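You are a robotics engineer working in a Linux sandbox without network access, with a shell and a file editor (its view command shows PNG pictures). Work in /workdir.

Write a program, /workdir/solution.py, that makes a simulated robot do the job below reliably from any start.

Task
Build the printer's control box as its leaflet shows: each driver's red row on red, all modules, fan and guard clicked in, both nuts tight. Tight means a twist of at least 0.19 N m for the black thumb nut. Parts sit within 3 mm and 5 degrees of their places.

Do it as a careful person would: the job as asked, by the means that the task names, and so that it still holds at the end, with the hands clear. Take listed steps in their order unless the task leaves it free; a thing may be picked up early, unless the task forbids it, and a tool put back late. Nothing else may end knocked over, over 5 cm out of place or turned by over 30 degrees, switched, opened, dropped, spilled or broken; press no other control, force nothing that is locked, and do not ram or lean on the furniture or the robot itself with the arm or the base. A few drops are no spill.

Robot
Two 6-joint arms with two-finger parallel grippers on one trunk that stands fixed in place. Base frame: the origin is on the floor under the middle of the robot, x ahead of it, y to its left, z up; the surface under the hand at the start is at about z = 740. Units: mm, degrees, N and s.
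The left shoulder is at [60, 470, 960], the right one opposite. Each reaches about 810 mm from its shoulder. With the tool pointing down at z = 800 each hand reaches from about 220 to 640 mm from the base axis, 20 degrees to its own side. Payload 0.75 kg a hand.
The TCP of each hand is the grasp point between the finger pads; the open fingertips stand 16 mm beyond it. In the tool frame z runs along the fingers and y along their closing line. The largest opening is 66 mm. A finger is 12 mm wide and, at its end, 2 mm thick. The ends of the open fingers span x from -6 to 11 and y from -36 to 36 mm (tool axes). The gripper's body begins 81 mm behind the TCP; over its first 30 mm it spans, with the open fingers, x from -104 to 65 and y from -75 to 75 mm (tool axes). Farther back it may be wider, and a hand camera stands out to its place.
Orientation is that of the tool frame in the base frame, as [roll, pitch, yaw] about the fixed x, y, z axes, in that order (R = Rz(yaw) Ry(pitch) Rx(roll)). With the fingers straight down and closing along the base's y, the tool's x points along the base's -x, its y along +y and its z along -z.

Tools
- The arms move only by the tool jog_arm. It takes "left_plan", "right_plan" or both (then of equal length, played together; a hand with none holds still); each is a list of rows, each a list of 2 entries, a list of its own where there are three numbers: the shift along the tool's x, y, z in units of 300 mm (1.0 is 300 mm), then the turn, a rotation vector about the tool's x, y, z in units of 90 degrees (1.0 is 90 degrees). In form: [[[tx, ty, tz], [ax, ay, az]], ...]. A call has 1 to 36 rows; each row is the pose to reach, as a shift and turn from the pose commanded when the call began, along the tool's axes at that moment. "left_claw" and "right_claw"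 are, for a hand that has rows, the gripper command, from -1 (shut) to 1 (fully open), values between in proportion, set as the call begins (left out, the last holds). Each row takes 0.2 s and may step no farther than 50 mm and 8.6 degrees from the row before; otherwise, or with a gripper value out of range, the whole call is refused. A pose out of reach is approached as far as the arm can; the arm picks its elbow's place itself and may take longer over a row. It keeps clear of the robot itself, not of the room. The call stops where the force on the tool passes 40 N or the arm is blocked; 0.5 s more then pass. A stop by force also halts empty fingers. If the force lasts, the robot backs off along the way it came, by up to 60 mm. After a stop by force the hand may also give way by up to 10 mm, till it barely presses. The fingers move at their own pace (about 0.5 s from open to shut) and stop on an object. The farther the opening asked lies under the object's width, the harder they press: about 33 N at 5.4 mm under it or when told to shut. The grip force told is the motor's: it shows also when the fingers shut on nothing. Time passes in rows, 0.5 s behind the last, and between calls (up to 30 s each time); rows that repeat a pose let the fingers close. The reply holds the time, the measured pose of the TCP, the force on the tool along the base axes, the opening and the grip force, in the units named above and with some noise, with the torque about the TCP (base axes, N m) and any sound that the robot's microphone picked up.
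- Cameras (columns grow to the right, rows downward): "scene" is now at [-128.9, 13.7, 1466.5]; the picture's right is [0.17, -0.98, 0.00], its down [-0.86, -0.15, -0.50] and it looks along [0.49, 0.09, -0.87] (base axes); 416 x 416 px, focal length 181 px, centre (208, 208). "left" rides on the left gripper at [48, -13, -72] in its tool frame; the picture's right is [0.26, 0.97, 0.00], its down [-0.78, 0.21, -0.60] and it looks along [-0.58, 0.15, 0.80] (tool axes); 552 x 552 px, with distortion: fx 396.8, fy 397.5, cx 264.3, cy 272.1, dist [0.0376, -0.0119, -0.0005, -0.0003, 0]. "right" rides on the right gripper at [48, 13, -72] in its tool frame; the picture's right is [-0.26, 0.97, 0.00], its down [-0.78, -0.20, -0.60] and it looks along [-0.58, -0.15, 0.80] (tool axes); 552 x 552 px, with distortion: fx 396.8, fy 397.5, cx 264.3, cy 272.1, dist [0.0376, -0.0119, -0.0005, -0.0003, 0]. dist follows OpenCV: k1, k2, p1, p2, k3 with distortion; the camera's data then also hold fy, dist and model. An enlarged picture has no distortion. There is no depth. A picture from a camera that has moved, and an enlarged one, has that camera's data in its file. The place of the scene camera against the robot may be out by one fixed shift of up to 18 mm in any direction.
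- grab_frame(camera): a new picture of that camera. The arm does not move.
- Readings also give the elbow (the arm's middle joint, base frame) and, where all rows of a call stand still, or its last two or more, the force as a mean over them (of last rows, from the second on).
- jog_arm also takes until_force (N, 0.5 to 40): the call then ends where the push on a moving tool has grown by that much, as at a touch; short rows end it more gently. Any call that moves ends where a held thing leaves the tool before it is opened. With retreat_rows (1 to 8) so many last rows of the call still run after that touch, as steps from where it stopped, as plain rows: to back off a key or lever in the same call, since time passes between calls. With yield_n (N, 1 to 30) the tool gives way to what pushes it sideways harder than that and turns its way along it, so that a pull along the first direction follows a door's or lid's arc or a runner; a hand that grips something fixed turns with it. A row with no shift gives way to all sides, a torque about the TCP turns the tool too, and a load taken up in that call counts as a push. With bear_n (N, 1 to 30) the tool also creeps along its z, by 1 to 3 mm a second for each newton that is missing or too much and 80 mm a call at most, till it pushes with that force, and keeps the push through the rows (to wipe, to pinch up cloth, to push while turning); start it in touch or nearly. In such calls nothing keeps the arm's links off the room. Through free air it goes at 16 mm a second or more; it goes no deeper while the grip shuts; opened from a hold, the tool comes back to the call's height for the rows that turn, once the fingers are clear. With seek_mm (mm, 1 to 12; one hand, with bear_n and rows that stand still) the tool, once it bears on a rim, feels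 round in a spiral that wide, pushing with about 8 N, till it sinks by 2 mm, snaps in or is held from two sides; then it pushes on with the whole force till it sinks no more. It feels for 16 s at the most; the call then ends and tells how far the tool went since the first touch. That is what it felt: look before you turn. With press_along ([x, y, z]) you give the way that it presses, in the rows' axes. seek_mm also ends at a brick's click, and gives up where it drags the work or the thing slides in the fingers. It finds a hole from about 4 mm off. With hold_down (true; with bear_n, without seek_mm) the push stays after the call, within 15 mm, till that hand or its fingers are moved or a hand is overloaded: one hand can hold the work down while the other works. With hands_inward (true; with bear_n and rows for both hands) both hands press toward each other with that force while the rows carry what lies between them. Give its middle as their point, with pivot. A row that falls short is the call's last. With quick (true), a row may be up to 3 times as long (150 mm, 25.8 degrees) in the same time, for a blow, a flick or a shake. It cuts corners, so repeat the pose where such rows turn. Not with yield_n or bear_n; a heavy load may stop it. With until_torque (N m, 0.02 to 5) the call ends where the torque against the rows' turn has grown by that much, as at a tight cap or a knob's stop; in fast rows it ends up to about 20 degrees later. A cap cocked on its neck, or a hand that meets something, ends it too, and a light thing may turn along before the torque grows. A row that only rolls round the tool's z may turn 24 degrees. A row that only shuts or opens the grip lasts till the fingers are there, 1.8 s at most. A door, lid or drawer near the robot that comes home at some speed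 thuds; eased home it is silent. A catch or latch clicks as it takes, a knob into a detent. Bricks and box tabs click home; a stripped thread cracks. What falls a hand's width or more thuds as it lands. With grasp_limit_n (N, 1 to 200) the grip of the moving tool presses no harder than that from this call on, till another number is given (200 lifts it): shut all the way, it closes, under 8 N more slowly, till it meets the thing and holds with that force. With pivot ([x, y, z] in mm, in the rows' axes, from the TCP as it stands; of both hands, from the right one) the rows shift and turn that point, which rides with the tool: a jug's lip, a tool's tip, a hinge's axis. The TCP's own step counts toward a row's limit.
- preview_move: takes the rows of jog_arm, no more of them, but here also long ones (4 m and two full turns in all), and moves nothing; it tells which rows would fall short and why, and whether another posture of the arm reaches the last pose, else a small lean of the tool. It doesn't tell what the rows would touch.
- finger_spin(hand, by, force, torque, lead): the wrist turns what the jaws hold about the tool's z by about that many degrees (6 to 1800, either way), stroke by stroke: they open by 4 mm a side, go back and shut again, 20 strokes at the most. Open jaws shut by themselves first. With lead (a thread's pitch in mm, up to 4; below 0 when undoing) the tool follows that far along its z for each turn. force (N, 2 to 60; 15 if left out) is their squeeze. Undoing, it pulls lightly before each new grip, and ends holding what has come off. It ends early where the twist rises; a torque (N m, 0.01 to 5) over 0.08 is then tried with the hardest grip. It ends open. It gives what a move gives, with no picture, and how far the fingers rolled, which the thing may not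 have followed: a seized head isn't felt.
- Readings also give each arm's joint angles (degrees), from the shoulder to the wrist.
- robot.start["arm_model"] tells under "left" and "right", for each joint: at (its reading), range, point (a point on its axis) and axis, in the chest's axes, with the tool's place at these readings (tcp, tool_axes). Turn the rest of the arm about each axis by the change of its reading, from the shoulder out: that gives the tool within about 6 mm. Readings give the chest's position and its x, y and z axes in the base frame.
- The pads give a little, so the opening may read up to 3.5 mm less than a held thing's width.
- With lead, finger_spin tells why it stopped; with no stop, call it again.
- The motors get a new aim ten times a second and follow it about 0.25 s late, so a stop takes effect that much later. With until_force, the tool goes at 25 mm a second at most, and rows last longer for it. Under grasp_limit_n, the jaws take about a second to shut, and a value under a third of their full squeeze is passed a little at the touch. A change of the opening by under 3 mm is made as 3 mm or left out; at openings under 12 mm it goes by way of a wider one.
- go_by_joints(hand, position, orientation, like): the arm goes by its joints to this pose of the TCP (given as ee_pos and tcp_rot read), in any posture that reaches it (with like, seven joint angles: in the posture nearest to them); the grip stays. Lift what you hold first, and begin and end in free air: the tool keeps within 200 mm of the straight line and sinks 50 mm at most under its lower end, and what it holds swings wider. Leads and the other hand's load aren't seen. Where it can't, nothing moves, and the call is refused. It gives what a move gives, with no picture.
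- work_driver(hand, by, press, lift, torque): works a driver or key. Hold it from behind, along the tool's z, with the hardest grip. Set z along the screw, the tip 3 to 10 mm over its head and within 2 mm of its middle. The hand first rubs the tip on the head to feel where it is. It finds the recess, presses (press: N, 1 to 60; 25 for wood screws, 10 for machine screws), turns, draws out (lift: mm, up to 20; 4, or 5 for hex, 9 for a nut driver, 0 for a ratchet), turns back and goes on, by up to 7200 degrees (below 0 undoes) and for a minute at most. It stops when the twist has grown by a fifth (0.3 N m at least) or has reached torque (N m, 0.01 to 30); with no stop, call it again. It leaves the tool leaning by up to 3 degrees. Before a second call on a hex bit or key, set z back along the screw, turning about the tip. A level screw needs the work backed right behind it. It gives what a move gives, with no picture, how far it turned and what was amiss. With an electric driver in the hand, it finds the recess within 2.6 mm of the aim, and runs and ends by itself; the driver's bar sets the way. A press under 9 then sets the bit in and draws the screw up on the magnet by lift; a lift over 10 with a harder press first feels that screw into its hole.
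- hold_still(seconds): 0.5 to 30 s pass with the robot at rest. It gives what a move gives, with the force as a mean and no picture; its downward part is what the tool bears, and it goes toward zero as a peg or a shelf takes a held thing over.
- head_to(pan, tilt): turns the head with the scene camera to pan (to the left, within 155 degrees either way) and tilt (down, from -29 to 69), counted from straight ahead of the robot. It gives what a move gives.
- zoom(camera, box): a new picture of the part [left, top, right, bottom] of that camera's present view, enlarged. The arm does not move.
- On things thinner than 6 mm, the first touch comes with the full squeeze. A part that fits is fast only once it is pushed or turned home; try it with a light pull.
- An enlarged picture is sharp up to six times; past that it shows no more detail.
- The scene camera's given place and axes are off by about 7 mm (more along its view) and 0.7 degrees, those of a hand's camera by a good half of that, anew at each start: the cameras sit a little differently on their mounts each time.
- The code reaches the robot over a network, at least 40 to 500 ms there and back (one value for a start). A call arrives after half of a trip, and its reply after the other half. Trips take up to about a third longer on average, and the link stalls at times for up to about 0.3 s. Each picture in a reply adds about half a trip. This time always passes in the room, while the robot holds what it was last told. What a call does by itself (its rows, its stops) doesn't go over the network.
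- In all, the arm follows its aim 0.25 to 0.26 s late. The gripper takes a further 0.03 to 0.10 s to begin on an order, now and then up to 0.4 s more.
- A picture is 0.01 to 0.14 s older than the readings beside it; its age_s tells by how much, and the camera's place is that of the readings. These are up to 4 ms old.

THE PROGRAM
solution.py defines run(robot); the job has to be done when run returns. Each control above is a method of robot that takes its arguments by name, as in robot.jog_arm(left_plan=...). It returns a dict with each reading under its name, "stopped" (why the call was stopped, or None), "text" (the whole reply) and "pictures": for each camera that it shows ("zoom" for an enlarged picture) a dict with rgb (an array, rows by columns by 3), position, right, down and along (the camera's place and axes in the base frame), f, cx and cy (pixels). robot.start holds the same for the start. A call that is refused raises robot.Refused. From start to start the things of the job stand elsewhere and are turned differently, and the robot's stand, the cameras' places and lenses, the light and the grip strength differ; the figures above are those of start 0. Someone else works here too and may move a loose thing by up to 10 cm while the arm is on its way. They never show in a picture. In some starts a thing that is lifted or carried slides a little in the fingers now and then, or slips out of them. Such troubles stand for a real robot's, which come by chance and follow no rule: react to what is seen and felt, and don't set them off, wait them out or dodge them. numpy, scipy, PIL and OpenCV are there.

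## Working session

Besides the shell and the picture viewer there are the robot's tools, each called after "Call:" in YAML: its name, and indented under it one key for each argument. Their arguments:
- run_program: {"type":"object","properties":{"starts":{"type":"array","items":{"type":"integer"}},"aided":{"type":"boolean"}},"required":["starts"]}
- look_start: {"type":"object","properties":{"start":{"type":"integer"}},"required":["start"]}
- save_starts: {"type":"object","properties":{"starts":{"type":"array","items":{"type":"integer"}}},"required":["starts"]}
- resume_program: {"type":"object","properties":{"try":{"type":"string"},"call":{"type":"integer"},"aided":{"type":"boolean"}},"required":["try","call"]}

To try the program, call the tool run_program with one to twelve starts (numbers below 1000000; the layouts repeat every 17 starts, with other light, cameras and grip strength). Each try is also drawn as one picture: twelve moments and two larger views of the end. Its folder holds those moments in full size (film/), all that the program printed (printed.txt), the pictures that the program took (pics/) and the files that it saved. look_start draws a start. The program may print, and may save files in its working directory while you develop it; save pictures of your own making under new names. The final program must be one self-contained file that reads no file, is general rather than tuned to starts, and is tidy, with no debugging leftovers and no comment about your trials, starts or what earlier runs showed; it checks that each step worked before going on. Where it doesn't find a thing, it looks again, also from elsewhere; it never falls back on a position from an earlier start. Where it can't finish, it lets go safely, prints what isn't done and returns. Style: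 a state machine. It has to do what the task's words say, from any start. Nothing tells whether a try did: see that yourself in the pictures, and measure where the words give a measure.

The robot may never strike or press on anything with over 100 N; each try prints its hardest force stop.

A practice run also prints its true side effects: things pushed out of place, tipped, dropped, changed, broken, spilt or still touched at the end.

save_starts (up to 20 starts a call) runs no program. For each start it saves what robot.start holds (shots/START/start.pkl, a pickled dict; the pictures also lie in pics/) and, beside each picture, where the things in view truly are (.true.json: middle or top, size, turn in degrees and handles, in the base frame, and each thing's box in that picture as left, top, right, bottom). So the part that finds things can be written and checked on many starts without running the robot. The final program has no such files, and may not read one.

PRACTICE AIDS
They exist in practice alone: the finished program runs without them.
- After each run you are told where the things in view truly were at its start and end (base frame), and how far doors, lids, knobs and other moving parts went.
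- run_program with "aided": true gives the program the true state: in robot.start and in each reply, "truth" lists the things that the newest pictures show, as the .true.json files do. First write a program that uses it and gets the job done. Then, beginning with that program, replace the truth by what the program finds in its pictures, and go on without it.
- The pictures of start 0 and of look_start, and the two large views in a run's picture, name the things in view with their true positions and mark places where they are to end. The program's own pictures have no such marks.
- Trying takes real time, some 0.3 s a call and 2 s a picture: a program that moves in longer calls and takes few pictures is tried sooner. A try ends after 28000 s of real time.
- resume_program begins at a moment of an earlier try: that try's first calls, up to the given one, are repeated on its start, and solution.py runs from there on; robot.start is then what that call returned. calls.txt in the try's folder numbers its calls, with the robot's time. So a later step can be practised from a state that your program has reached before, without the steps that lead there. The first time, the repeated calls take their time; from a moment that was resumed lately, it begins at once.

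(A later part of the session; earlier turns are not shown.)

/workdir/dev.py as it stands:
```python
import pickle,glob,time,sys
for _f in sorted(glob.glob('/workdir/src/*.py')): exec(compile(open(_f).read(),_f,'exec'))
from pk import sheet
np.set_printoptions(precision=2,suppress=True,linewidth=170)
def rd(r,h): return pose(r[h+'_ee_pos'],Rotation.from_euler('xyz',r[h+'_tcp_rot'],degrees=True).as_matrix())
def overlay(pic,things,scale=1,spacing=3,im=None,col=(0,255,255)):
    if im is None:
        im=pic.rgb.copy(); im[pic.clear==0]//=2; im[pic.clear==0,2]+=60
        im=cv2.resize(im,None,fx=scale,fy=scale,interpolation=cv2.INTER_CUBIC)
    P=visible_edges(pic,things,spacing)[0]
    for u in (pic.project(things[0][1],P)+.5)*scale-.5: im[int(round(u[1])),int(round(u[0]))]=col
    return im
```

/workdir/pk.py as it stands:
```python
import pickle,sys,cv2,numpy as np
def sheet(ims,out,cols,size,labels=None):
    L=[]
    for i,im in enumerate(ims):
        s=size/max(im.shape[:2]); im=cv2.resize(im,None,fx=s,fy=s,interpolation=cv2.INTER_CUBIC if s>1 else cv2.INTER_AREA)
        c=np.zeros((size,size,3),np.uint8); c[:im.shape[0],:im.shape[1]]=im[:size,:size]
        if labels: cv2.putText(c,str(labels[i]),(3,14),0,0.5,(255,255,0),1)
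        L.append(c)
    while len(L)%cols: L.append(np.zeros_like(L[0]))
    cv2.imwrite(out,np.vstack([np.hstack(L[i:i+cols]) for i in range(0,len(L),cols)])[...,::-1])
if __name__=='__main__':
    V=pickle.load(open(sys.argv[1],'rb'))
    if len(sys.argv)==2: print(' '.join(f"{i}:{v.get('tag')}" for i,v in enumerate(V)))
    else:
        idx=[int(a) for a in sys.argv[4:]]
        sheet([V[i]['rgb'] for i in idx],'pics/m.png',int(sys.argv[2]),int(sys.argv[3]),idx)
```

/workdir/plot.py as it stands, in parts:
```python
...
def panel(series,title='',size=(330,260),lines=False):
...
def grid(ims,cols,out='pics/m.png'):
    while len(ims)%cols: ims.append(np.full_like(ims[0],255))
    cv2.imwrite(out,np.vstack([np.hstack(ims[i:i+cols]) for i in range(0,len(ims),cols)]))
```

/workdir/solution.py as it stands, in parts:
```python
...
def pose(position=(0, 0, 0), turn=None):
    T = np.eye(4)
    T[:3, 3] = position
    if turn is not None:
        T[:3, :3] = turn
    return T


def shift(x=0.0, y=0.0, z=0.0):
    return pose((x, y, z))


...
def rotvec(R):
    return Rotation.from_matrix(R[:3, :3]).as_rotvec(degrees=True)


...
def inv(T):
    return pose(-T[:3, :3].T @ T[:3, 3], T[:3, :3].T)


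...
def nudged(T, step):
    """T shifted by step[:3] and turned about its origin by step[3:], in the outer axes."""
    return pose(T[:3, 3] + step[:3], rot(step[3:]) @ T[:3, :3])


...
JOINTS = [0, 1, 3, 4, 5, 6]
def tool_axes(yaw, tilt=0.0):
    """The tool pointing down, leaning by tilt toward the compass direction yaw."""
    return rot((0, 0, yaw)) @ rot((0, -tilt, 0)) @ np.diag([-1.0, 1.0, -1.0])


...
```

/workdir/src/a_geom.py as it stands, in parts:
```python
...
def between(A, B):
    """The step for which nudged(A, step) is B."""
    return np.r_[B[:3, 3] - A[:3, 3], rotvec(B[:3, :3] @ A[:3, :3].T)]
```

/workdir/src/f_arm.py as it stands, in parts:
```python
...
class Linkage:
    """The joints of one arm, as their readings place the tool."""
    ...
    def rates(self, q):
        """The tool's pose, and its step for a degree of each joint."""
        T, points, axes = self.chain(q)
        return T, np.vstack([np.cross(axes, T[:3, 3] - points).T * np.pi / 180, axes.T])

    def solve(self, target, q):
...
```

```bash
cd /workdir && cat > k6.py <<'EOF'
exec(open('dev.py').read())
from plot import *
D,AM=pickle.load(open(sys.argv[1]+'/lag.pkl','rb')); L=Linkage(AM['right'],np.array([0,0,960.]))
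for d in D:
    d['qc']=L.solve(d['cmd'],d['q']); d['qf']=L.solve(d['read'],d['q']); T,J=L.rates(d['q'])
    d['tau']=(J[:3].T*180/np.pi*1e-3)@d['F'][:3]+J[3:].T@d['F'][3:]
ims=[]
for half in (D[:len(D)//2],D[len(D)//2:]):
    for j in range(6):
        E=[d for d in half if d['tag']==j]
        ims.append(panel([([d['qc'][j] for d in E],[d['qc'][j]-d['qf'][j] for d in E])],'lag vs cmd j%d'%j,(260,220),True))
    for j in range(6):
        E=[d for d in half if d['tag']==j]
        x,y=[d['qc'][j]-d['qf'][j] for d in E],[d['tau'][j] for d in E]
        ims.append(panel([(x,y)],'tau vs lag %.2f'%np.polyfit(x,y,1)[0],(260,220),True))
    for d in half:
        if isinstance(d['tag'],str): print(d['tag'],d['t'],between(d['cmd'],d['read']),d['qc']-d['qf'],d['F'])
grid(ims,6)
EOF
python k6.py runs/010_start4
```

```text
 9.6 [-1.6  -6.2  -8.3  -0.8   0.29 -0.52] [ 0.07  0.12 -1.78  0.15  0.87 -0.41] [ -7.7  -15.2   -0.2    0.16  -0.23   0.03]
up 173.1 [ -1.9   -4.8  -31.    -3.1    1.36   0.43] [ 0.02 -3.27  0.18  0.12 -0.34  0.37] [-0.6  -0.4  -6.1   0.28 -0.05 -0.02]
down1 173.9 [ 0.6  -1.6  -8.3  -1.3   0.29  0.27] [ 0.04 -1.21  0.76  0.38 -0.85  0.07] [ 3.3   5.5   3.2  -0.28  0.03  0.06]
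wait 174.7 [ 0.6  -1.5  -8.8  -1.2   0.19  0.25] [ 0.02 -1.18  0.59  0.41 -0.57  0.05] [ 2.2   7.3   2.9  -0.33  0.07  0.05]
wait 175.5 [ 0.5  -1.3  -9.1  -1.2   0.29  0.27] [ 0.03 -1.27  0.67  0.31 -0.63  0.12] [ 2.    6.3   2.2  -0.29  0.08  0.07]
wait 176.3 [ 0.4  -1.4  -9.3  -1.2   0.29  0.17] [ 0.02 -1.25  0.6   0.33 -0.56  0.01] [ 3.4   5.5   2.7  -0.26  0.05  0.06]
up 177.3 [ -1.5   -4.3  -30.3   -3.     1.26   0.3 ] [ 0.01 -3.25  0.27  0.19 -0.3   0.22] [-0.5  -1.   -6.8   0.25 -0.04 -0.03]
down2 178.2 [ 1.2  -0.3  -6.6  -1.1   0.19  0.15] [ 0.03 -1.22  1.09  0.41 -0.94 -0.09] [ 3.5   4.9   3.   -0.28  0.03  0.05]
wait 179.0 [ 1.   -0.6  -7.1  -1.1   0.19  0.15] [ 0.02 -1.19  0.92  0.4  -0.8  -0.08] [ 2.6   6.8   3.2  -0.27  0.09  0.07]
wait 179.8 [ 0.9  -0.7  -7.4  -1.1   0.19  0.15] [ 0.02 -1.18  0.86  0.4  -0.74 -0.07] [ 2.6   5.1   3.   -0.32  0.07  0.04]
wait 180.6 [ 0.8  -0.8  -7.6  -1.1   0.19  0.15] [ 0.01 -1.17  0.79  0.4  -0.69 -0.07] [ 2.    3.9   3.1  -0.31  0.06  0.06]
up 181.6 [ -2.    -4.9  -30.5   -3.1    1.36   0.33] [ 0.01 -3.2   0.15  0.14 -0.37  0.25] [-0.4  -0.9  -6.9   0.26 -0.05 -0.06]
down4 183.0 [ 1.1   0.1  -5.6  -1.    0.19  0.15] [ 0.01 -1.15  1.15  0.37 -0.98 -0.09] [ 2.2   5.1   3.3  -0.3   0.08  0.04]
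wait 183.8 [ 1.1   0.1  -5.8  -1.    0.1   0.13] [-0.02 -1.14  1.08  0.47 -0.87 -0.18] [ 0.7   0.9   3.1  -0.31  0.07  0.04]
wait 184.6 [ 1.1   0.1  -5.9  -1.    0.1   0.13] [-0.02 -1.14  1.07  0.47 -0.85 -0.18] [ 0.    1.1   3.7  -0.31  0.06  0.01]
wait 185.3 [ 1.    0.1  -6.1  -1.    0.19  0.15] [ 0.   -1.18  1.1   0.36 -0.9  -0.09] [ 1.    0.3   2.7  -0.23  0.05  0.05]
up 186.3 [ -1.4   -4.1  -30.3   -2.9    1.27   0.2 ] [ 0.02 -3.23  0.22  0.15 -0.17  0.16] [-0.2  -0.4  -6.7   0.26 -0.1  -0.07]
down8 188.5 [ 1.4   0.1  -6.3  -1.    0.1   0.03] [ 0.   -1.19  1.08  0.49 -0.8  -0.26] [ 3.4   6.    2.9  -0.29  0.06  0.06]
wait 189.3 [ 1.1  -0.2  -6.9  -1.    0.1   0.13] [-0.01 -1.17  0.91  0.45 -0.67 -0.13] [ 2.4   6.    2.9  -0.3   0.08  0.07]
wait 190.1 [ 1.1  -0.3  -7.1  -1.    0.19  0.15] [ 0.03 -1.2   0.92  0.34 -0.71 -0.03] [ 2.2   4.7   3.   -0.28  0.1   0.08]
wait 190.9 [ 1.   -0.5  -7.3  -1.    0.19  0.15] [ 0.03 -1.17  0.83  0.33 -0.65 -0.02] [ 1.5   5.    3.1  -0.27  0.07  0.06]
up 191.9 [ -1.1   -3.6  -29.1   -2.8    1.26   0.31] [ 0.05 -3.21  0.42  0.08 -0.31  0.3 ] [-0.7  -1.1  -6.8   0.27 -0.04 -0.05]
down16 195.7 [ 1.3   0.1  -5.7  -1.    0.1   0.03] [-0.01 -1.14  1.1   0.5  -0.88 -0.28] [ 3.6   6.    3.5  -0.31  0.09  0.06]
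wait 196.5 [ 1.2   0.   -6.   -1.    0.1   0.13] [-0.01 -1.14  1.05  0.47 -0.83 -0.16] [ 2.1   6.    3.2  -0.32  0.09  0.04]
wait 197.3 [ 1.2  -0.1  -6.2  -1.    0.19  0.15] [ 0.03 -1.17  1.06  0.35 -0.87 -0.05] [ 2.6   4.8   3.2  -0.29  0.07  0.04]
wait 198.1 [ 1.   -0.1  -6.6  -1.    0.19  0.15] [ 0.01 -1.18  1.    0.35 -0.8  -0.07] [ 1.7   4.8   3.   -0.32  0.09  0.05]
 203.5 [ -2.1    1.8  -17.6   -1.3    1.4    0.42] [-0.37 -2.68  0.8   0.06 -0.03  0.02] [10.2   9.9  -4.4   0.3  -0.21  0.  ]
up 367.3 [ -3.1   -1.6  -19.    -1.9    1.8    0.23] [-0.21 -2.52  0.19  0.25 -0.27 -0.09] [ 0.8   1.7  -6.9   0.15 -0.22  0.02]
down1 368.1 [ 2.1  2.5  2.6 -0.2 -0.   0.3] [-0.13 -0.39  1.23  0.17 -0.97  0.1 ] [ 1.2   1.1   4.9  -0.24  0.13  0.02]
wait 368.9 [ 1.9  2.4  1.9 -0.2 -0.   0.3] [-0.13 -0.42  1.13  0.17 -0.84  0.09] [ 1.6   1.8   4.6  -0.22  0.19  0.04]
wait 369.7 [ 1.8  2.2  1.7 -0.2 -0.   0.3] [-0.12 -0.4   1.05  0.17 -0.78  0.1 ] [ 1.    0.9   4.7  -0.22  0.17  0.02]
wait 370.5 [ 1.7  2.1  1.4 -0.2 -0.   0.3] [-0.12 -0.4   0.99  0.17 -0.72  0.1 ] [ 0.3   0.9   4.6  -0.23  0.17  0.04]
up 371.4 [ -2.4   -1.6  -19.7   -1.9    1.9    0.23] [-0.13 -2.72  0.37  0.19 -0.33  0.03] [-1.3   0.2  -7.3   0.1  -0.25  0.  ]
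down2 372.4 [ 1.8  2.1  1.7 -0.2 -0.   0.3] [-0.11 -0.39  1.03  0.17 -0.78  0.11] [ 1.7   1.7   5.3  -0.21  0.21  0.06]
wait 373.2 [ 1.6  2.1  0.9 -0.2 -0.   0.3] [-0.13 -0.43  0.94  0.17 -0.64  0.09] [ 1.3   0.7   3.8  -0.26  0.18  0.  ]
wait 374.0 [ 1.5  2.   0.7 -0.2 -0.   0.3] [-0.13 -0.43  0.88  0.17 -0.59  0.09] [ 0.9   1.6   4.2  -0.23  0.2   0.04]
wait 374.8 [ 1.3  1.9  0.4 -0.2 -0.   0.3] [-0.14 -0.42  0.8   0.17 -0.52  0.08] [ 0.7   0.2   5.4  -0.22  0.18  0.02]
up 375.8 [ -2.8   -1.7  -19.9   -1.9    1.9    0.23] [-0.15 -2.67  0.25  0.19 -0.26  0.01] [ 0.8  -0.4  -7.2   0.15 -0.22  0.03]
down4 377.2 [ 1.3  1.7  1.5 -0.1 -0.1  0.3] [-0.11 -0.22  0.69  0.16 -0.47  0.11] [ 1.7   1.7   4.2  -0.23  0.17  0.05]
wait 378.0 [ 1.3  1.7  1.1 -0.1 -0.   0.3] [-0.09 -0.29  0.74  0.09 -0.51  0.17] [ 0.8   0.9   4.7  -0.24  0.18  0.05]
wait 378.8 [ 1.3  1.6  0.7 -0.2 -0.   0.3] [-0.11 -0.36  0.76  0.17 -0.54  0.11] [ 1.6   1.    3.7  -0.24  0.18  0.  ]
wait 379.6 [ 1.2  1.5  0.5 -0.2 -0.   0.3] [-0.11 -0.35  0.71  0.17 -0.49  0.11] [-0.1   1.3   4.6  -0.23  0.16  0.04]
up 380.6 [ -3.5   -2.7  -20.5   -1.8    1.9    0.23] [-0.08 -2.48 -0.21  0.11  0.07  0.1 ] [ 0.3  -0.5  -7.2   0.14 -0.26  0.05]
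down8 382.8 [ 1.5  2.1  1.4 -0.1 -0.   0.2] [-0.11 -0.34  0.88  0.08 -0.61  0.05] [ 1.3   1.1   5.2  -0.24  0.19  0.01]
wait 383.6 [ 1.4  2.   1.1 -0.1 -0.   0.2] [-0.1  -0.34  0.82  0.08 -0.55  0.06] [ 1.6   0.9   3.9  -0.22  0.21  0.03]
wait 384.4 [ 1.1  1.9  0.8 -0.2 -0.   0.2] [-0.15 -0.36  0.79  0.17 -0.56 -0.03] [ 0.7   1.1   4.2  -0.19  0.18  0.02]
wait 385.1 [ 1.   1.8  0.6 -0.2 -0.   0.2] [-0.15 -0.35  0.73  0.17 -0.51 -0.03] [ 1.7   0.3   4.2  -0.18  0.21  0.  ]
up 386.1 [ -3.2   -2.2  -21.7   -1.8    1.9    0.23] [-0.1  -2.67 -0.13  0.11  0.19  0.08] [ 0.3  -0.3  -7.    0.12 -0.25  0.02]
down16 389.9 [ 1.   1.7  1.7 -0.1 -0.   0.2] [-0.11 -0.2   0.72  0.08 -0.58  0.05] [ 1.9   0.8   4.6  -0.24  0.18  0.04]
wait 390.7 [ 0.9  1.7  1.3 -0.1 -0.   0.2] [-0.12 -0.23  0.67  0.08 -0.51  0.04] [ 2.    2.1   5.   -0.21  0.2   0.03]
wait 391.5 [ 0.8  1.8  1.  -0.1 -0.   0.2] [-0.14 -0.25  0.65  0.08 -0.46  0.02] [ 1.5   0.5   4.6  -0.21  0.2  -0.01]
wait 392.3 [ 0.7  1.7  0.8 -0.2 -0.   0.2] [-0.17 -0.28  0.66  0.17 -0.51 -0.05] [ 0.9   0.7   4.6  -0.22  0.16  0.03]
```

View /workdir/pics/m.png

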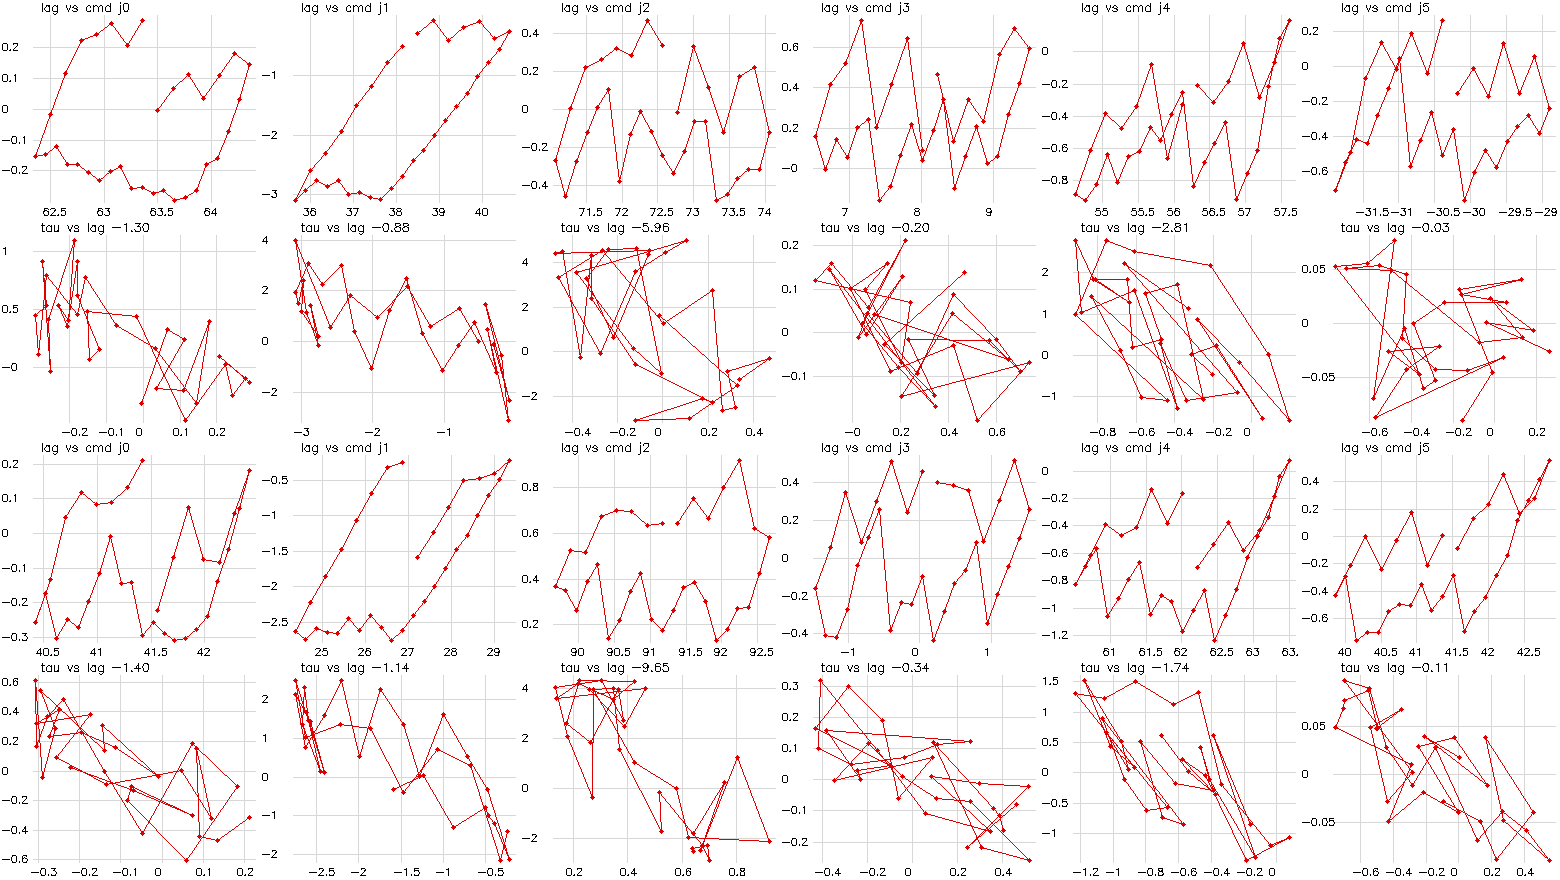

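```bash
cd /workdir && cat > x3.py <<'EOF'
import pickle
np.set_printoptions(precision=2,suppress=True,linewidth=170)
def rd(r,h): return pose(r[h+'_ee_pos'],Rotation.from_euler('xyz',r[h+'_tcp_rot'],degrees=True).as_matrix())
def run(robot):
    out=[]; cmd={}
    def jog(h,Ts,rest=0,tag='',**k):
        rows=[[list((inv(cmd[h])@T)[:3,3]/300),list(rotvec(inv(cmd[h])@T)/90)] for T in Ts+[Ts[-1]]*rest]
        r=robot.jog_arm(**{h+'_plan':rows},**k); cmd[h]=Ts[-1]
        if tag: print(tag,r['time_s'],between(cmd[h],rd(r,h)),L.solve(cmd[h],np.array(r[h+'_joint angles'])[JOINTS])-L.solve(rd(r,h),np.array(r[h+'_joint angles'])[JOINTS]),r[h+'_force'])
        return r
    for h,s in(('left',1),('right',-1)):
        r=robot.go_by_joints(hand=h,position=[220,520*s,1080],orientation=[180,0,180]); cmd[h]=pose((220,520*s,1080),tool_axes(0))
    print(r['text']); print(r.keys())
    h='right'; L=Linkage(robot.start['arm_model'][h],np.array([0,0,960.]))
    print(robot.preview_move(right_plan=[[[0,0,.2],[0,0,0]],[[-2,0,.2],[0,0,0]]])['text'])
    T=pose((400,-170,860),tool_axes(0,0))
    def line(A,B,n): d=between(A,B); return [nudged(A,d*s) for s in np.linspace(0,1,n+1)[1:]]
    r=jog(h,line(cmd[h],T,20),tag='arrive'); print(r['text'])
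    U=nudged(T,np.array([20,-20,40,3,3,5]))
    def probe(tag):
        jog(h,line(T,U,3)); jog(h,line(U,T,5),tag=tag)
    probe('a');probe('a');probe('a')
    for k in range(60): jog(h,[shift(.1*(k+1),0,0)@T])
    jog(h,[T]); probe('after tiny steps');probe('b')
    for k in range(40): jog(h,[nudged(T,np.array([0,0,0,0,.04*(k+1),0]))])
    jog(h,[T]); probe('after tiny turns');probe('b')
    for k in range(20): jog(h,line(T,U,3)); jog(h,line(U,T,3))
    probe('after loops');probe('b')
    for k in range(4): r=robot.hold_still(seconds=5); print('still',between(cmd[h],rd(r,h)))
    probe('after hold');probe('b')
    for k in range(30): jog(h,[T])
    probe('after null');probe('b')
    jog(h,line(T,U,3))
    for k in range(30): jog(h,[U])
    jog(h,line(U,T,5),tag='after null up');probe('b')
EOF
cat src/*.py x3.py > solution.py
```

```text
(no output)
```

Call:
run_program:
  starts: [4]

```text
start 4: the program ran to its end; ended at 249 s after 240 calls; force stops 0; side effects: none; picture: runs/011_start4/film.png
truly, at the start (base frame, mm): steel base plate middle [455.0, 71.0, 775.0], turned -95.0 degrees; main board middle [421.0, 303.0, 766.0], turned -89.0 degrees; vented hood middle [665.0, 334.0, 772.0], turned -72.0 degrees; motor driver middle [518.0, -133.0, 761.0], turned -100.0 degrees; motor driver middle [512.0, -172.0, 761.0], turned -100.0 degrees; motor driver middle [505.0, -212.0, 761.0], turned -100.0 degrees; motor driver middle [498.0, -251.0, 761.0], turned -100.0 degrees; motor driver middle [453.0, -243.0, 761.0], turned -100.0 degrees; radio module middle [473.0, -125.0, 757.0], turned -100.0 degrees; heat sink middle [466.0, -164.0, 758.0], turned -100.0 degrees; heater relay middle [459.0, -204.0, 759.0], turned -100.0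 degrees; terminal block middle [428.0, -117.0, 759.0], turned -100.0 degrees; terminal block middle [421.0, -156.0, 759.0], turned -100.0 degrees; red blade fuse middle [414.0, -196.0, 760.0], turned -100.0 degrees; yellow blade fuse middle [407.0, -235.0, 760.0], turned -100.0 degrees; cooling fan middle [639.0, 115.0, 750.0], turned -114.0 degrees
truly, at the end (base frame, mm): steel base plate middle [455.0, 71.0, 775.0], turned -95.0 degrees; main board middle [421.0, 303.0, 766.0], turned -89.0 degrees; vented hood middle [665.0, 334.0, 772.0], turned -72.0 degrees; spacer sleeve middle [612.0, -90.0, 766.0], turned 107.0 degrees; motor driver middle [518.0, -133.0, 761.0], turned -100.0 degrees; motor driver middle [512.0, -172.0, 761.0], turned -100.0 degrees; motor driver middle [505.0, -212.0, 761.0], turned -100.0 degrees; motor driver middle [498.0, -251.0, 761.0], turned -100.0 degrees; motor driver middle [453.0, -243.0, 761.0], turned -100.0 degrees; radio module middle [473.0, -125.0, 757.0], turned -100.0 degrees; heat sink middle [466.0, -164.0, 758.0], turned -100.0 degrees; heater relay middle [459.0, -204.0, 759.0], turned -100.0 degrees; terminal block middle [428.0, -117.0, 759.0], turned -100.0 degrees; terminal block middle [421.0, -156.0, 759.0], turned -100.0 degrees; red blade fuse middle [414.0, -196.0, 760.0], turned -100.0 degrees; yellow blade fuse middle [407.0, -235.0, 760.0], turned -100.0 degrees
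 from here)
arrive 8.9 [-3.3 -4.5 -4.5 -0.7  0.5  0. ] [ 0.07  0.01 -1.    0.22  0.15 -0.04] [-8.8, -8.9, 0.3]
time_s: 8.9
left_ee_pos: [221.2, 519.6, 1076.8]
left_tcp_rot: [-179.7, -0.9, 179.9]
left_force: [5.0, 0.6, 4.4]
left_torque: [-0.13, 0.19, 0.05]
left_finger_gap: 66.0
left_grip_force: 0.1
left_joint angles: [-17.1, -35.4, 0.0, 118.3, 0.0, 98.2, -17.2]
left_elbow: [-60.1, 432.9, 1238.8]
right_ee_pos: [396.7, -174.5, 855.5]
right_tcp_rot: [-179.3, -0.5, -180.0]
right_force: [-8.8, -8.9, 0.3]
right_torque: [0.08, -0.3, 0.05]
right_finger_gap: 66.0
right_grip_force: 0.0
right_joint angles: [41.3, 26.8, 0.0, 92.2, -0.2, 61.9, 41.4]
right_elbow: [201.9, -344.8, 1200.8]
right joints allow a turn about the tool's z of: [130.0, -210.0]
chest position: [0.0, -0.0, 960.1]
chest axes: [[1.0, 0.0, 0.0], [0.0, 1.0, 0.0], [0.0, 0.0, 1.0]]
head pan, tilt: [5.5, 46.7]
a 11.7 [ 0.2 -1.1 -2.2 -0.1  0.3  0.1] [ 0.17 -0.27 -0.01 -0.14 -0.01  0.34] [2.1, 1.4, 4.5]
a 14.4 [-0.3 -1.8 -2.6 -0.1  0.6  0.1] [ 0.29 -0.3  -0.05 -0.36 -0.17  0.56] [3.3, 1.9, 4.5]
a 17.2 [ 0.1 -2.  -2.5 -0.1  0.4  0.1] [ 0.28 -0.23 -0.15 -0.21  0.01  0.48] [1.2, 1.3, 4.2]
after tiny steps 68.2 [ 1.  -0.6 -1.2  0.   0.6 -0. ] [ 0.31 -0.43  0.48 -0.44 -0.5   0.52] [2.5, 1.2, 5.4]
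b 71.0 [ 0.1 -1.2 -1.7 -0.2  0.5  0.2] [ 0.2  -0.33  0.2  -0.2  -0.38  0.49] [1.8, 1.2, 4.9]
after tiny turns 106.1 [ 1.4 -0.8 -1.2 -0.2  0.6  0.1] [ 0.3  -0.54  0.66 -0.27 -0.71  0.53] [1.6, 1.3, 3.9]
b 108.9 [ 0.9 -1.7 -1.1  0.1  0.4 -0. ] [ 0.39 -0.16  0.04 -0.38 -0.11  0.56] [1.3, 1.0, 4.6]
after loops 159.6 [ 2.  -2.6 -1.8  0.1  0.6 -0. ] [ 0.62 -0.35  0.22 -0.53 -0.25  0.87] [3.0, 0.5, 5.4]
b 162.4 [ 1.3 -2.7 -0.8  0.   0.5 -0.2] [ 0.51 -0.16  0.1  -0.37 -0.32  0.48] [2.3, 0.8, 4.9]
still [ 0.4 -3.  -2.3 -0.2  0.6 -0.2]
still [-0.3 -3.1 -3.7 -0.3  0.7 -0.2]
still [-0.3 -3.4 -4.2 -0.4  0.7 -0.1]
still [-0.7 -3.2 -4.9 -0.4  0.8 -0.1]
after hold 187.6 [ 1.6 -2.1 -1.7 -0.   0.4  0.2] [ 0.45 -0.3   0.14 -0.29 -0.15  0.79] [2.8, 1.1, 5.1]
b 190.5 [ 0.9 -1.9 -2.2  0.1  0.2  0.1] [ 0.35 -0.15 -0.22 -0.23  0.28  0.56] [2.8, 1.6, 5.2]
after null 216.9 [ 0.6 -1.3 -2.4 -0.1  0.2  0.2] [ 0.2  -0.27 -0.05 -0.06  0.11  0.43] [3.0, 1.3, 5.3]
b 219.7 [ 2.1 -1.9 -2.1 -0.1  0.6  0.1] [ 0.49 -0.55  0.48 -0.36 -0.46  0.76] [2.3, 0.4, 4.7]
after null up 246.2 [ 0.7 -2.3 -1.5  0.1  0.3 -0.1] [ 0.4  -0.06 -0.22 -0.31  0.12  0.44] [1.9, 1.3, 5.3]
b 249.0 [ 1.7 -2.3 -2.   0.   0.4 -0.1] [ 0.48 -0.32  0.11 -0.3  -0.09  0.52] [2.2, 1.3, 4.7]
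```

```bash
cd /workdir && cat $(ls -d runs/* | tail -1)/printed.txt
```

```text
time_s: 4.2
left_ee_pos: [221.4, 519.6, 1077.0]
left_tcp_rot: [-179.7, -0.9, 179.9]
left_force: [6.7, 0.9, 5.9]
left_torque: [-0.16, 0.23, 0.03]
left_finger_gap: 66.0
left_grip_force: 0.1
left_joint angles: [-17.1, -35.4, 0.0, 118.2, 0.0, 98.2, -17.2]
left_elbow: [-60.1, 432.9, 1238.8]
right_ee_pos: [223.4, -519.3, 1078.2]
right_tcp_rot: [179.8, -0.5, -179.9]
right_force: [7.7, 0.3, 4.6]
right_torque: [-0.01, -0.33, 0.02]
right_finger_gap: 66.0
right_grip_force: 0.0
right_joint angles: [-16.8, -35.3, 0.0, 117.9, 0.0, 98.0, -17.0]
right_elbow: [-58.8, -434.2, 1238.9]
chest position: [0.0, -0.0, 960.1]
chest axes: [[1.0, 0.0, 0.0], [0.0, 1.0, 0.0], [0.0, 0.0, 1.0]]
head pan, tilt: [5.5, 46.7]
dict_keys(['stopped', 'text', 'time_s', 'left_ee_pos', 'left_tcp_rot', 'left_force', 'left_torque', 'left_finger_gap', 'left_grip_force', 'left_joint angles', 'left_elbow', 'right_ee_pos', 'right_tcp_rot', 'right_force', 'right_torque', 'right_finger_gap', 'right_grip_force', 'right_joint angles', 'right_elbow', 'chest position', 'chest axes', 'head pan, tilt', 'pictures'])
right hand would fall short: row 2 (row 2: the arm is stretched; short by 215.0 mm and 0.0 degrees; no clear posture reaches the last pose from here)
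arrive 8.9 [-3.3 -4.5 -4.5 -0.7  0.5  0. ] [ 0.07  0.01 -1.    0.22  0.15 -0.04] [-8.8, -8.9, 0.3]
time_s: 8.9
left_ee_pos: [221.2, 519.6, 1076.8]
left_tcp_rot: [-179.7, -0.9, 179.9]
left_force: [5.0, 0.6, 4.4]
left_torque: [-0.13, 0.19, 0.05]
left_finger_gap: 66.0
left_grip_force: 0.1
left_joint angles: [-17.1, -35.4, 0.0, 118.3, 0.0, 98.2, -17.2]
left_elbow: [-60.1, 432.9, 1238.8]
right_ee_pos: [396.7, -174.5, 855.5]
right_tcp_rot: [-179.3, -0.5, -180.0]
right_force: [-8.8, -8.9, 0.3]
right_torque: [0.08, -0.3, 0.05]
right_finger_gap: 66.0
right_grip_force: 0.0
right_joint angles: [41.3, 26.8, 0.0, 92.2, -0.2, 61.9, 41.4]
right_elbow: [201.9, -344.8, 1200.8]
right joints allow a turn about the tool's z of: [130.0, -210.0]
chest position: [0.0, -0.0, 960.1]
chest axes: [[1.0, 0.0, 0.0], [0.0, 1.0, 0.0], [0.0, 0.0, 1.0]]
head pan, tilt: [5.5, 46.7]
a 11.7 [ 0.2 -1.1 -2.2 -0.1  0.3  0.1] [ 0.17 -0.27 -0.01 -0.14 -0.01  0.34] [2.1, 1.4, 4.5]
a 14.4 [-0.3 -1.8 -2.6 -0.1  0.6  0.1] [ 0.29 -0.3  -0.05 -0.36 -0.17  0.56] [3.3, 1.9, 4.5]
a 17.2 [ 0.1 -2.  -2.5 -0.1  0.4  0.1] [ 0.28 -0.23 -0.15 -0.21  0.01  0.48] [1.2, 1.3, 4.2]
after tiny steps 68.2 [ 1.  -0.6 -1.2  0.   0.6 -0. ] [ 0.31 -0.43  0.48 -0.44 -0.5   0.52] [2.5, 1.2, 5.4]
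b 71.0 [ 0.1 -1.2 -1.7 -0.2  0.5  0.2] [ 0.2  -0.33  0.2  -0.2  -0.38  0.49] [1.8, 1.2, 4.9]
after tiny turns 106.1 [ 1.4 -0.8 -1.2 -0.2  0.6  0.1] [ 0.3  -0.54  0.66 -0.27 -0.71  0.53] [1.6, 1.3, 3.9]
b 108.9 [ 0.9 -1.7 -1.1  0.1  0.4 -0. ] [ 0.39 -0.16  0.04 -0.38 -0.11  0.56] [1.3, 1.0, 4.6]
after loops 159.6 [ 2.  -2.6 -1.8  0.1  0.6 -0. ] [ 0.62 -0.35  0.22 -0.53 -0.25  0.87] [3.0, 0.5, 5.4]
b 162.4 [ 1.3 -2.7 -0.8  0.   0.5 -0.2] [ 0.51 -0.16  0.1  -0.37 -0.32  0.48] [2.3, 0.8, 4.9]
still [ 0.4 -3.  -2.3 -0.2  0.6 -0.2]
still [-0.3 -3.1 -3.7 -0.3  0.7 -0.2]
still [-0.3 -3.4 -4.2 -0.4  0.7 -0.1]
still [-0.7 -3.2 -4.9 -0.4  0.8 -0.1]
after hold 187.6 [ 1.6 -2.1 -1.7 -0.   0.4  0.2] [ 0.45 -0.3   0.14 -0.29 -0.15  0.79] [2.8, 1.1, 5.1]
b 190.5 [ 0.9 -1.9 -2.2  0.1  0.2  0.1] [ 0.35 -0.15 -0.22 -0.23  0.28  0.56] [2.8, 1.6, 5.2]
after null 216.9 [ 0.6 -1.3 -2.4 -0.1  0.2  0.2] [ 0.2  -0.27 -0.05 -0.06  0.11  0.43] [3.0, 1.3, 5.3]
b 219.7 [ 2.1 -1.9 -2.1 -0.1  0.6  0.1] [ 0.49 -0.55  0.48 -0.36 -0.46  0.76] [2.3, 0.4, 4.7]
after null up 246.2 [ 0.7 -2.3 -1.5  0.1  0.3 -0.1] [ 0.4  -0.06 -0.22 -0.31  0.12  0.44] [1.9, 1.3, 5.3]
b 249.0 [ 1.7 -2.3 -2.   0.   0.4 -0.1] [ 0.48 -0.32  0.11 -0.3  -0.09  0.52] [2.2, 1.3, 4.7]
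```

```bash
cd /workdir
cat > x4.py <<'EOF'
import pickle
np.set_printoptions(precision=2,suppress=True,linewidth=170)
def rd(r,h): return pose(r[h+'_ee_pos'],Rotation.from_euler('xyz',r[h+'_tcp_rot'],degrees=True).as_matrix())
def run(robot):
    out=[]; cmd={}
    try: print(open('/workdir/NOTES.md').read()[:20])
    except Exception as e: print(e)
    def jog(h,Ts,rest=0,tag='',**k):
        rows=[[list((inv(cmd[h])@T)[:3,3]/300),list(rotvec(inv(cmd[h])@T)/90)] for T in Ts+[Ts[-1]]*rest]
        r=robot.jog_arm(**{h+'_plan':rows},**k); cmd[h]=Ts[-1]
        out.append(dict(h=h,tag=tag,cmd=cmd[h],read=rd(r,h),q=np.array(r[h+'_joint angles'])[JOINTS],F=np.r_[r[h+'_force'],r[h+'_torque']],t=r['time_s'])); return r
    for h,s in(('left',1),('right',-1)):
        r=robot.go_by_joints(hand=h,position=[220,520*s,1080],orientation=[180,0,180]); cmd[h]=pose((220,520*s,1080),tool_axes(0))
    h='right'
    T=pose((400,-170,860),tool_axes(0,0))
    def line(A,B,n): d=between(A,B); return [nudged(A,d*s) for s in np.linspace(0,1,n+1)[1:]]
    r=jog(h,line(cmd[h],T,20))
    for tag,d in (('x',(.2,0,0,0,0,0)),('y',(0,.2,0,0,0,0)),('yaw',(0,0,0,0,0,.07)),('pitch',(0,0,0,0,.07,0))):
        d=np.array(d)
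        for k in range(50): jog(h,[nudged(cmd[h],d)],tag=tag)
        for k in range(25): jog(h,[nudged(cmd[h],-2*d)],3,tag=tag)
    pickle.dump((out,robot.start['arm_model']),open('lag.pkl','wb'))
EOF
cat src/*.py x4.py > solution.py
cat > k7.py <<'EOF'
exec(open('dev.py').read())
from plot import *
D,AM=pickle.load(open(sys.argv[1]+'/lag.pkl','rb'))
ims=[]
for tag in('x','y','yaw','pitch'):
    E=[d for d in D if d['tag']==tag]; n=np.arange(len(E)); B=np.array([between(E[0]['read'],d['read']) for d in E]);C=np.array([between(E[0]['cmd'],d['cmd']) for d in E]);F=np.array([d['F'] for d in E])
    ims+=[panel([(n,B[:,k]) for k in range(3)]+[(n,C[:,k]) for k in range(2)],tag+' pos',(500,240),True),panel([(n,B[:,k]) for k in range(3,6)]+[(n,C[:,k]) for k in (4,5)],tag+' rot',(500,240),True),panel([(n,F[:,k]) for k in range(3)],'F',(500,240),True)]
grid(ims,3)
EOF
```

```text
(no output)
```

Call:
run_program:
  starts: [4]

```text
start 4: the program ran to its end; ended at 306 s after 303 calls; force stops 0; side effects: none; picture: runs/012_start4/film.png
truly, at the start (base frame, mm): steel base plate middle [455.0, 71.0, 775.0], turned -95.0 degrees; main board middle [421.0, 303.0, 766.0], turned -89.0 degrees; vented hood middle [665.0, 334.0, 772.0], turned -72.0 degrees; motor driver middle [518.0, -133.0, 761.0], turned -100.0 degrees; motor driver middle [512.0, -172.0, 761.0], turned -100.0 degrees; motor driver middle [505.0, -212.0, 761.0], turned -100.0 degrees; motor driver middle [498.0, -251.0, 761.0], turned -100.0 degrees; motor driver middle [453.0, -243.0, 761.0], turned -100.0 degrees; radio module middle [473.0, -125.0, 757.0], turned -100.0 degrees; heat sink middle [466.0, -164.0, 758.0], turned -100.0 degrees; heater relay middle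 [459.0, -204.0, 759.0], turned -100.0 degrees; terminal block middle [428.0, -117.0, 759.0], turned -100.0 degrees; terminal block middle [421.0, -156.0, 759.0], turned -100.0 degrees; red blade fuse middle [414.0, -196.0, 760.0], turned -100.0 degrees; yellow blade fuse middle [407.0, -235.0, 760.0], turned -100.0 degrees; cooling fan middle [639.0, 115.0, 750.0], turned -114.0 degrees
truly, at the end (base frame, mm): steel base plate middle [455.0, 71.0, 775.0], turned -95.0 degrees; main board middle [421.0, 303.0, 766.0], turned -89.0 degrees; vented hood middle [665.0, 334.0, 772.0], turned -72.0 degrees; spacer sleeve middle [612.0, -90.0, 766.0], turned 107.0 degrees; motor driver middle [518.0, -133.0, 761.0], turned -100.0 degrees; motor driver middle [512.0, -172.0, 761.0], turned -100.0 degrees; motor driver middle [505.0, -212.0, 761.0], turned -100.0 degrees; motor driver middle [498.0, -251.0, 761.0], turned -100.0 degrees; motor driver middle [453.0, -243.0, 761.0], turned -100.0 degrees; radio module middle [473.0, -125.0, 757.0], turned -100.0 degrees; heat sink middle [466.0, -164.0, 758.0], turned -100.0 degrees; heater relay middle [459.0, -204.0, 759.0], turned -100.0 degrees; terminal block middle [428.0, -117.0, 759.0], turned -100.0 degrees; terminal block middle [421.0, -156.0, 759.0], turned -100.0 degrees; red blade fuse middle [414.0, -196.0, 760.0], turned -100.0 degrees; yellow blade fuse middle [407.0, -235.0, 760.0], turned -100.0 degrees
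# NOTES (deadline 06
```

```bash
cd /workdir && python k7.py $(ls -d runs/* | tail -1)
```

```text
(no output)
```

View /workdir/pics/m.png

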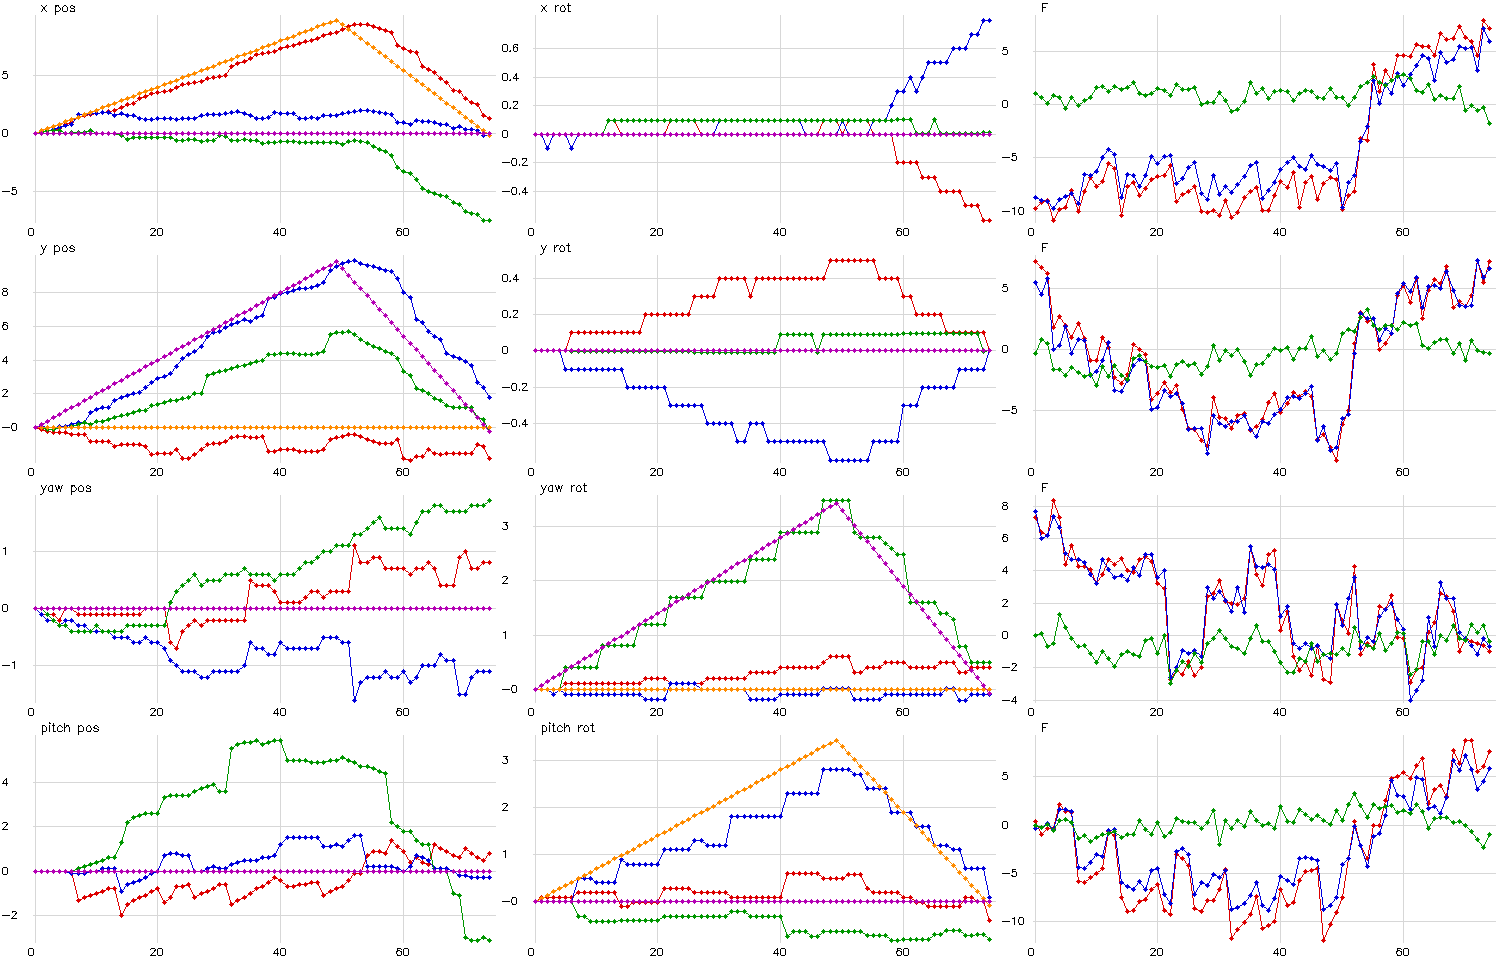

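```bash
cd /workdir
cat ortho.py; cat runs/007_start9/solution.py | head -40; python - <<'EOF'
exec(open('/workdir/dev.py').read())
P,TR=pickle.load(open('/workdir/runs/006_start8/survey.pkl','rb'))
for p in P: print({k:(v if k!='rgb' else v.shape) for k,v in p.items()})
print(TR[0][:2] if isinstance(TR,list) else TR)
sheet([p['rgb'] for p in P],'/workdir/pics/m.png',3,416)
EOF
```

```text
import pickle,glob,cv2,numpy as np
def ortho(ps,z=755,res=1.6,xr=(180,800),yr=(-400,520)):
    xs=np.arange(xr[1],xr[0],-res); ys=np.arange(yr[1],yr[0],-res)
    X,Y=np.meshgrid(xs,ys,indexing='ij'); P=np.stack([X,Y,np.full_like(X,z)],-1)
    out=np.zeros(X.shape+(3,),np.uint8)
    for p in ps:
        d=P-p['position']; zz=d@p['along']
        u=p['cx']+p['f']*(d@p['right'])/zz-.5; v=p['cy']+p['f']*(d@p['down'])/zz-.5
        im=cv2.remap(p['rgb'],u.astype('f4'),v.astype('f4'),cv2.INTER_LINEAR)
        m=(u>0)&(v>0)&(u<p['rgb'].shape[1]-1)&(v<p['rgb'].shape[0]-1)
        out[m]=im[m]
    return out[...,::-1].copy()
if __name__=='__main__':
    ims=[]
    for s in range(17):
        f=sorted(glob.glob(f'runs/00[67]_start{s}/survey.pkl'))[-1]
        o=ortho(pickle.load(open(f,'rb'))[0]); cv2.putText(o,str(s),(3,20),0,.7,(0,255,255),2); ims.append(o)
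    ims.append(np.zeros_like(ims[0]))
    cv2.imwrite('pics/m.png',np.vstack([np.hstack(ims[i:i+3]) for i in range(0,9,3)]))
    cv2.imwrite('pics/m2.png',np.vstack([np.hstack(ims[i:i+3]) for i in range(9,18,3)]))
import numpy as np, cv2, pickle
from scipy.spatial.transform import Rotation as Rot
def Rz(a): return Rot.from_euler('z',a,degrees=True).as_matrix()
def Ry(a): return Rot.from_euler('y',a,degrees=True).as_matrix()
def Rx(a): return Rot.from_euler('x',a,degrees=True).as_matrix()
DOWN=np.diag([-1.,1,-1])
def tool(yaw,tilt=0): return Rz(yaw)@Ry(-tilt)@DOWN
def eul(R): return Rot.from_matrix(R).as_euler('xyz',degrees=True).tolist()
CAMP={'left':np.array([48,-13,-72.]),'right':np.array([48,13,-72.])}
CAMA={'left':np.array([-.58,.15,.8]),'right':np.array([-.58,-.15,.8])}
def view_pose(hand,P,yaw,tilt,dist):
    R=tool(yaw,tilt)
    return np.array(P)-R@(CAMP[hand]+dist*CAMA[hand]),R
def proj(p,P):
    d=np.array(P)-p['position']; z=d@p['along']
    return p['cx']+p['f']*(d@p['right'])/z, p['cy']+p['f']*(d@p['down'])/z
def run(robot):
    out=[];truth=[]
    robot.go_by_joints(hand='left',position=[220,520,1080],orientation=[180,0,180])
    robot.go_by_joints(hand='right',position=[220,-520,1080],orientation=[180,0,180])
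    robot.head_to(pan=0,tilt=48)
    r=robot.grab_frame(camera='scene'); p=r['pictures']['scene']; out.append(p); truth.append(r.get('truth'))
    h=p['f']*0.2
    for x in (400,640):
        for y in (340,60,-200):
            u,v=proj(p,(x,y,760))
            r=robot.zoom(camera='scene',box=[int(u-h),int(v-h),int(u+h),int(v+h)])
            out.append(r['pictures']['zoom']); truth.append(r.get('truth'))
    pickle.dump((out,truth),open('survey.pkl','wb'))
{'position': array([-110.8,    0.1, 1485.3]), 'right': array([ 0., -1.,  0.]), 'down': array([-0.74, -0.  , -0.67]), 'along': array([ 0.67,  0.  , -0.74]), 'f': 215.0, 'cx': 208.0, 'cy': 208.0, 'age_s': 0.028, 'rgb': (416, 416, 3)}
{'position': array([-110.8,    0.1, 1485.3]), 'right': array([ 0., -1.,  0.]), 'down': array([-0.74, -0.  , -0.67]), 'along': array([ 0.67,  0.  , -0.74]), 'f': 1040.2, 'cx': 609.5, 'cy': 87.1, 'age_s': 0.02, 'rgb': (416, 416, 3)}
{'position': array([-110.8,    0.1, 1485.3]), 'right': array([ 0., -1.,  0.]), 'down': array([-0.74, -0.  , -0.67]), 'along': array([ 0.67,  0.  , -0.74]), 'f': 1040.2, 'cx': 280.6, 'cy': 87.1, 'age_s': 0.033, 'rgb': (416, 416, 3)}
{'position': array([-110.8,    0.1, 1485.3]), 'right': array([ 0., -1.,  0.]), 'down': array([-0.74, -0.  , -0.67]), 'along': array([ 0.67,  0.  , -0.74]), 'f': 1040.2, 'cx': -24.2, 'cy': 87.1, 'age_s': 0.029, 'rgb': (416, 416, 3)}
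{'position': array([-110.8,    0.1, 1485.3]), 'right': array([ 0., -1.,  0.]), 'down': array([-0.74, -0.  , -0.67]), 'along': array([ 0.67,  0.  , -0.74]), 'f': 1040.2, 'cx': 551.4, 'cy': 285.4, 'age_s': 0.031, 'rgb': (416, 416, 3)}
{'position': array([-110.8,    0.1, 1485.3]), 'right': array([ 0., -1.,  0.]), 'down': array([-0.74, -0.  , -0.67]), 'along': array([ 0.67,  0.  , -0.74]), 'f': 1040.2, 'cx': 270.9, 'cy': 285.4, 'age_s': 0.034, 'rgb': (416, 416, 3)}
{'position': array([-110.8,    0.1, 1485.3]), 'right': array([ 0., -1.,  0.]), 'down': array([-0.74, -0.  , -0.67]), 'along': array([ 0.67,  0.  , -0.74]), 'f': 1040.2, 'cx': 9.7, 'cy': 285.4, 'age_s': 0.039, 'rgb': (416, 416, 3)}
[{'name': 'steel base plate', 'centre': [485.0, 76.0, 775.0], 'size': [204.0, 148.0, 70.0], 'yaw': -86.0, 'tilt': 0, 'foot_top_z': [740.0, 810.0]}, {'name': 'main board', 'centre': [428.0, 322.0, 766.0], 'size': [180.0, 124.0, 24.0], 'yaw': -108.0, 'tilt': 0, 'foot_top_z': [754.0, 778.0]}]
```

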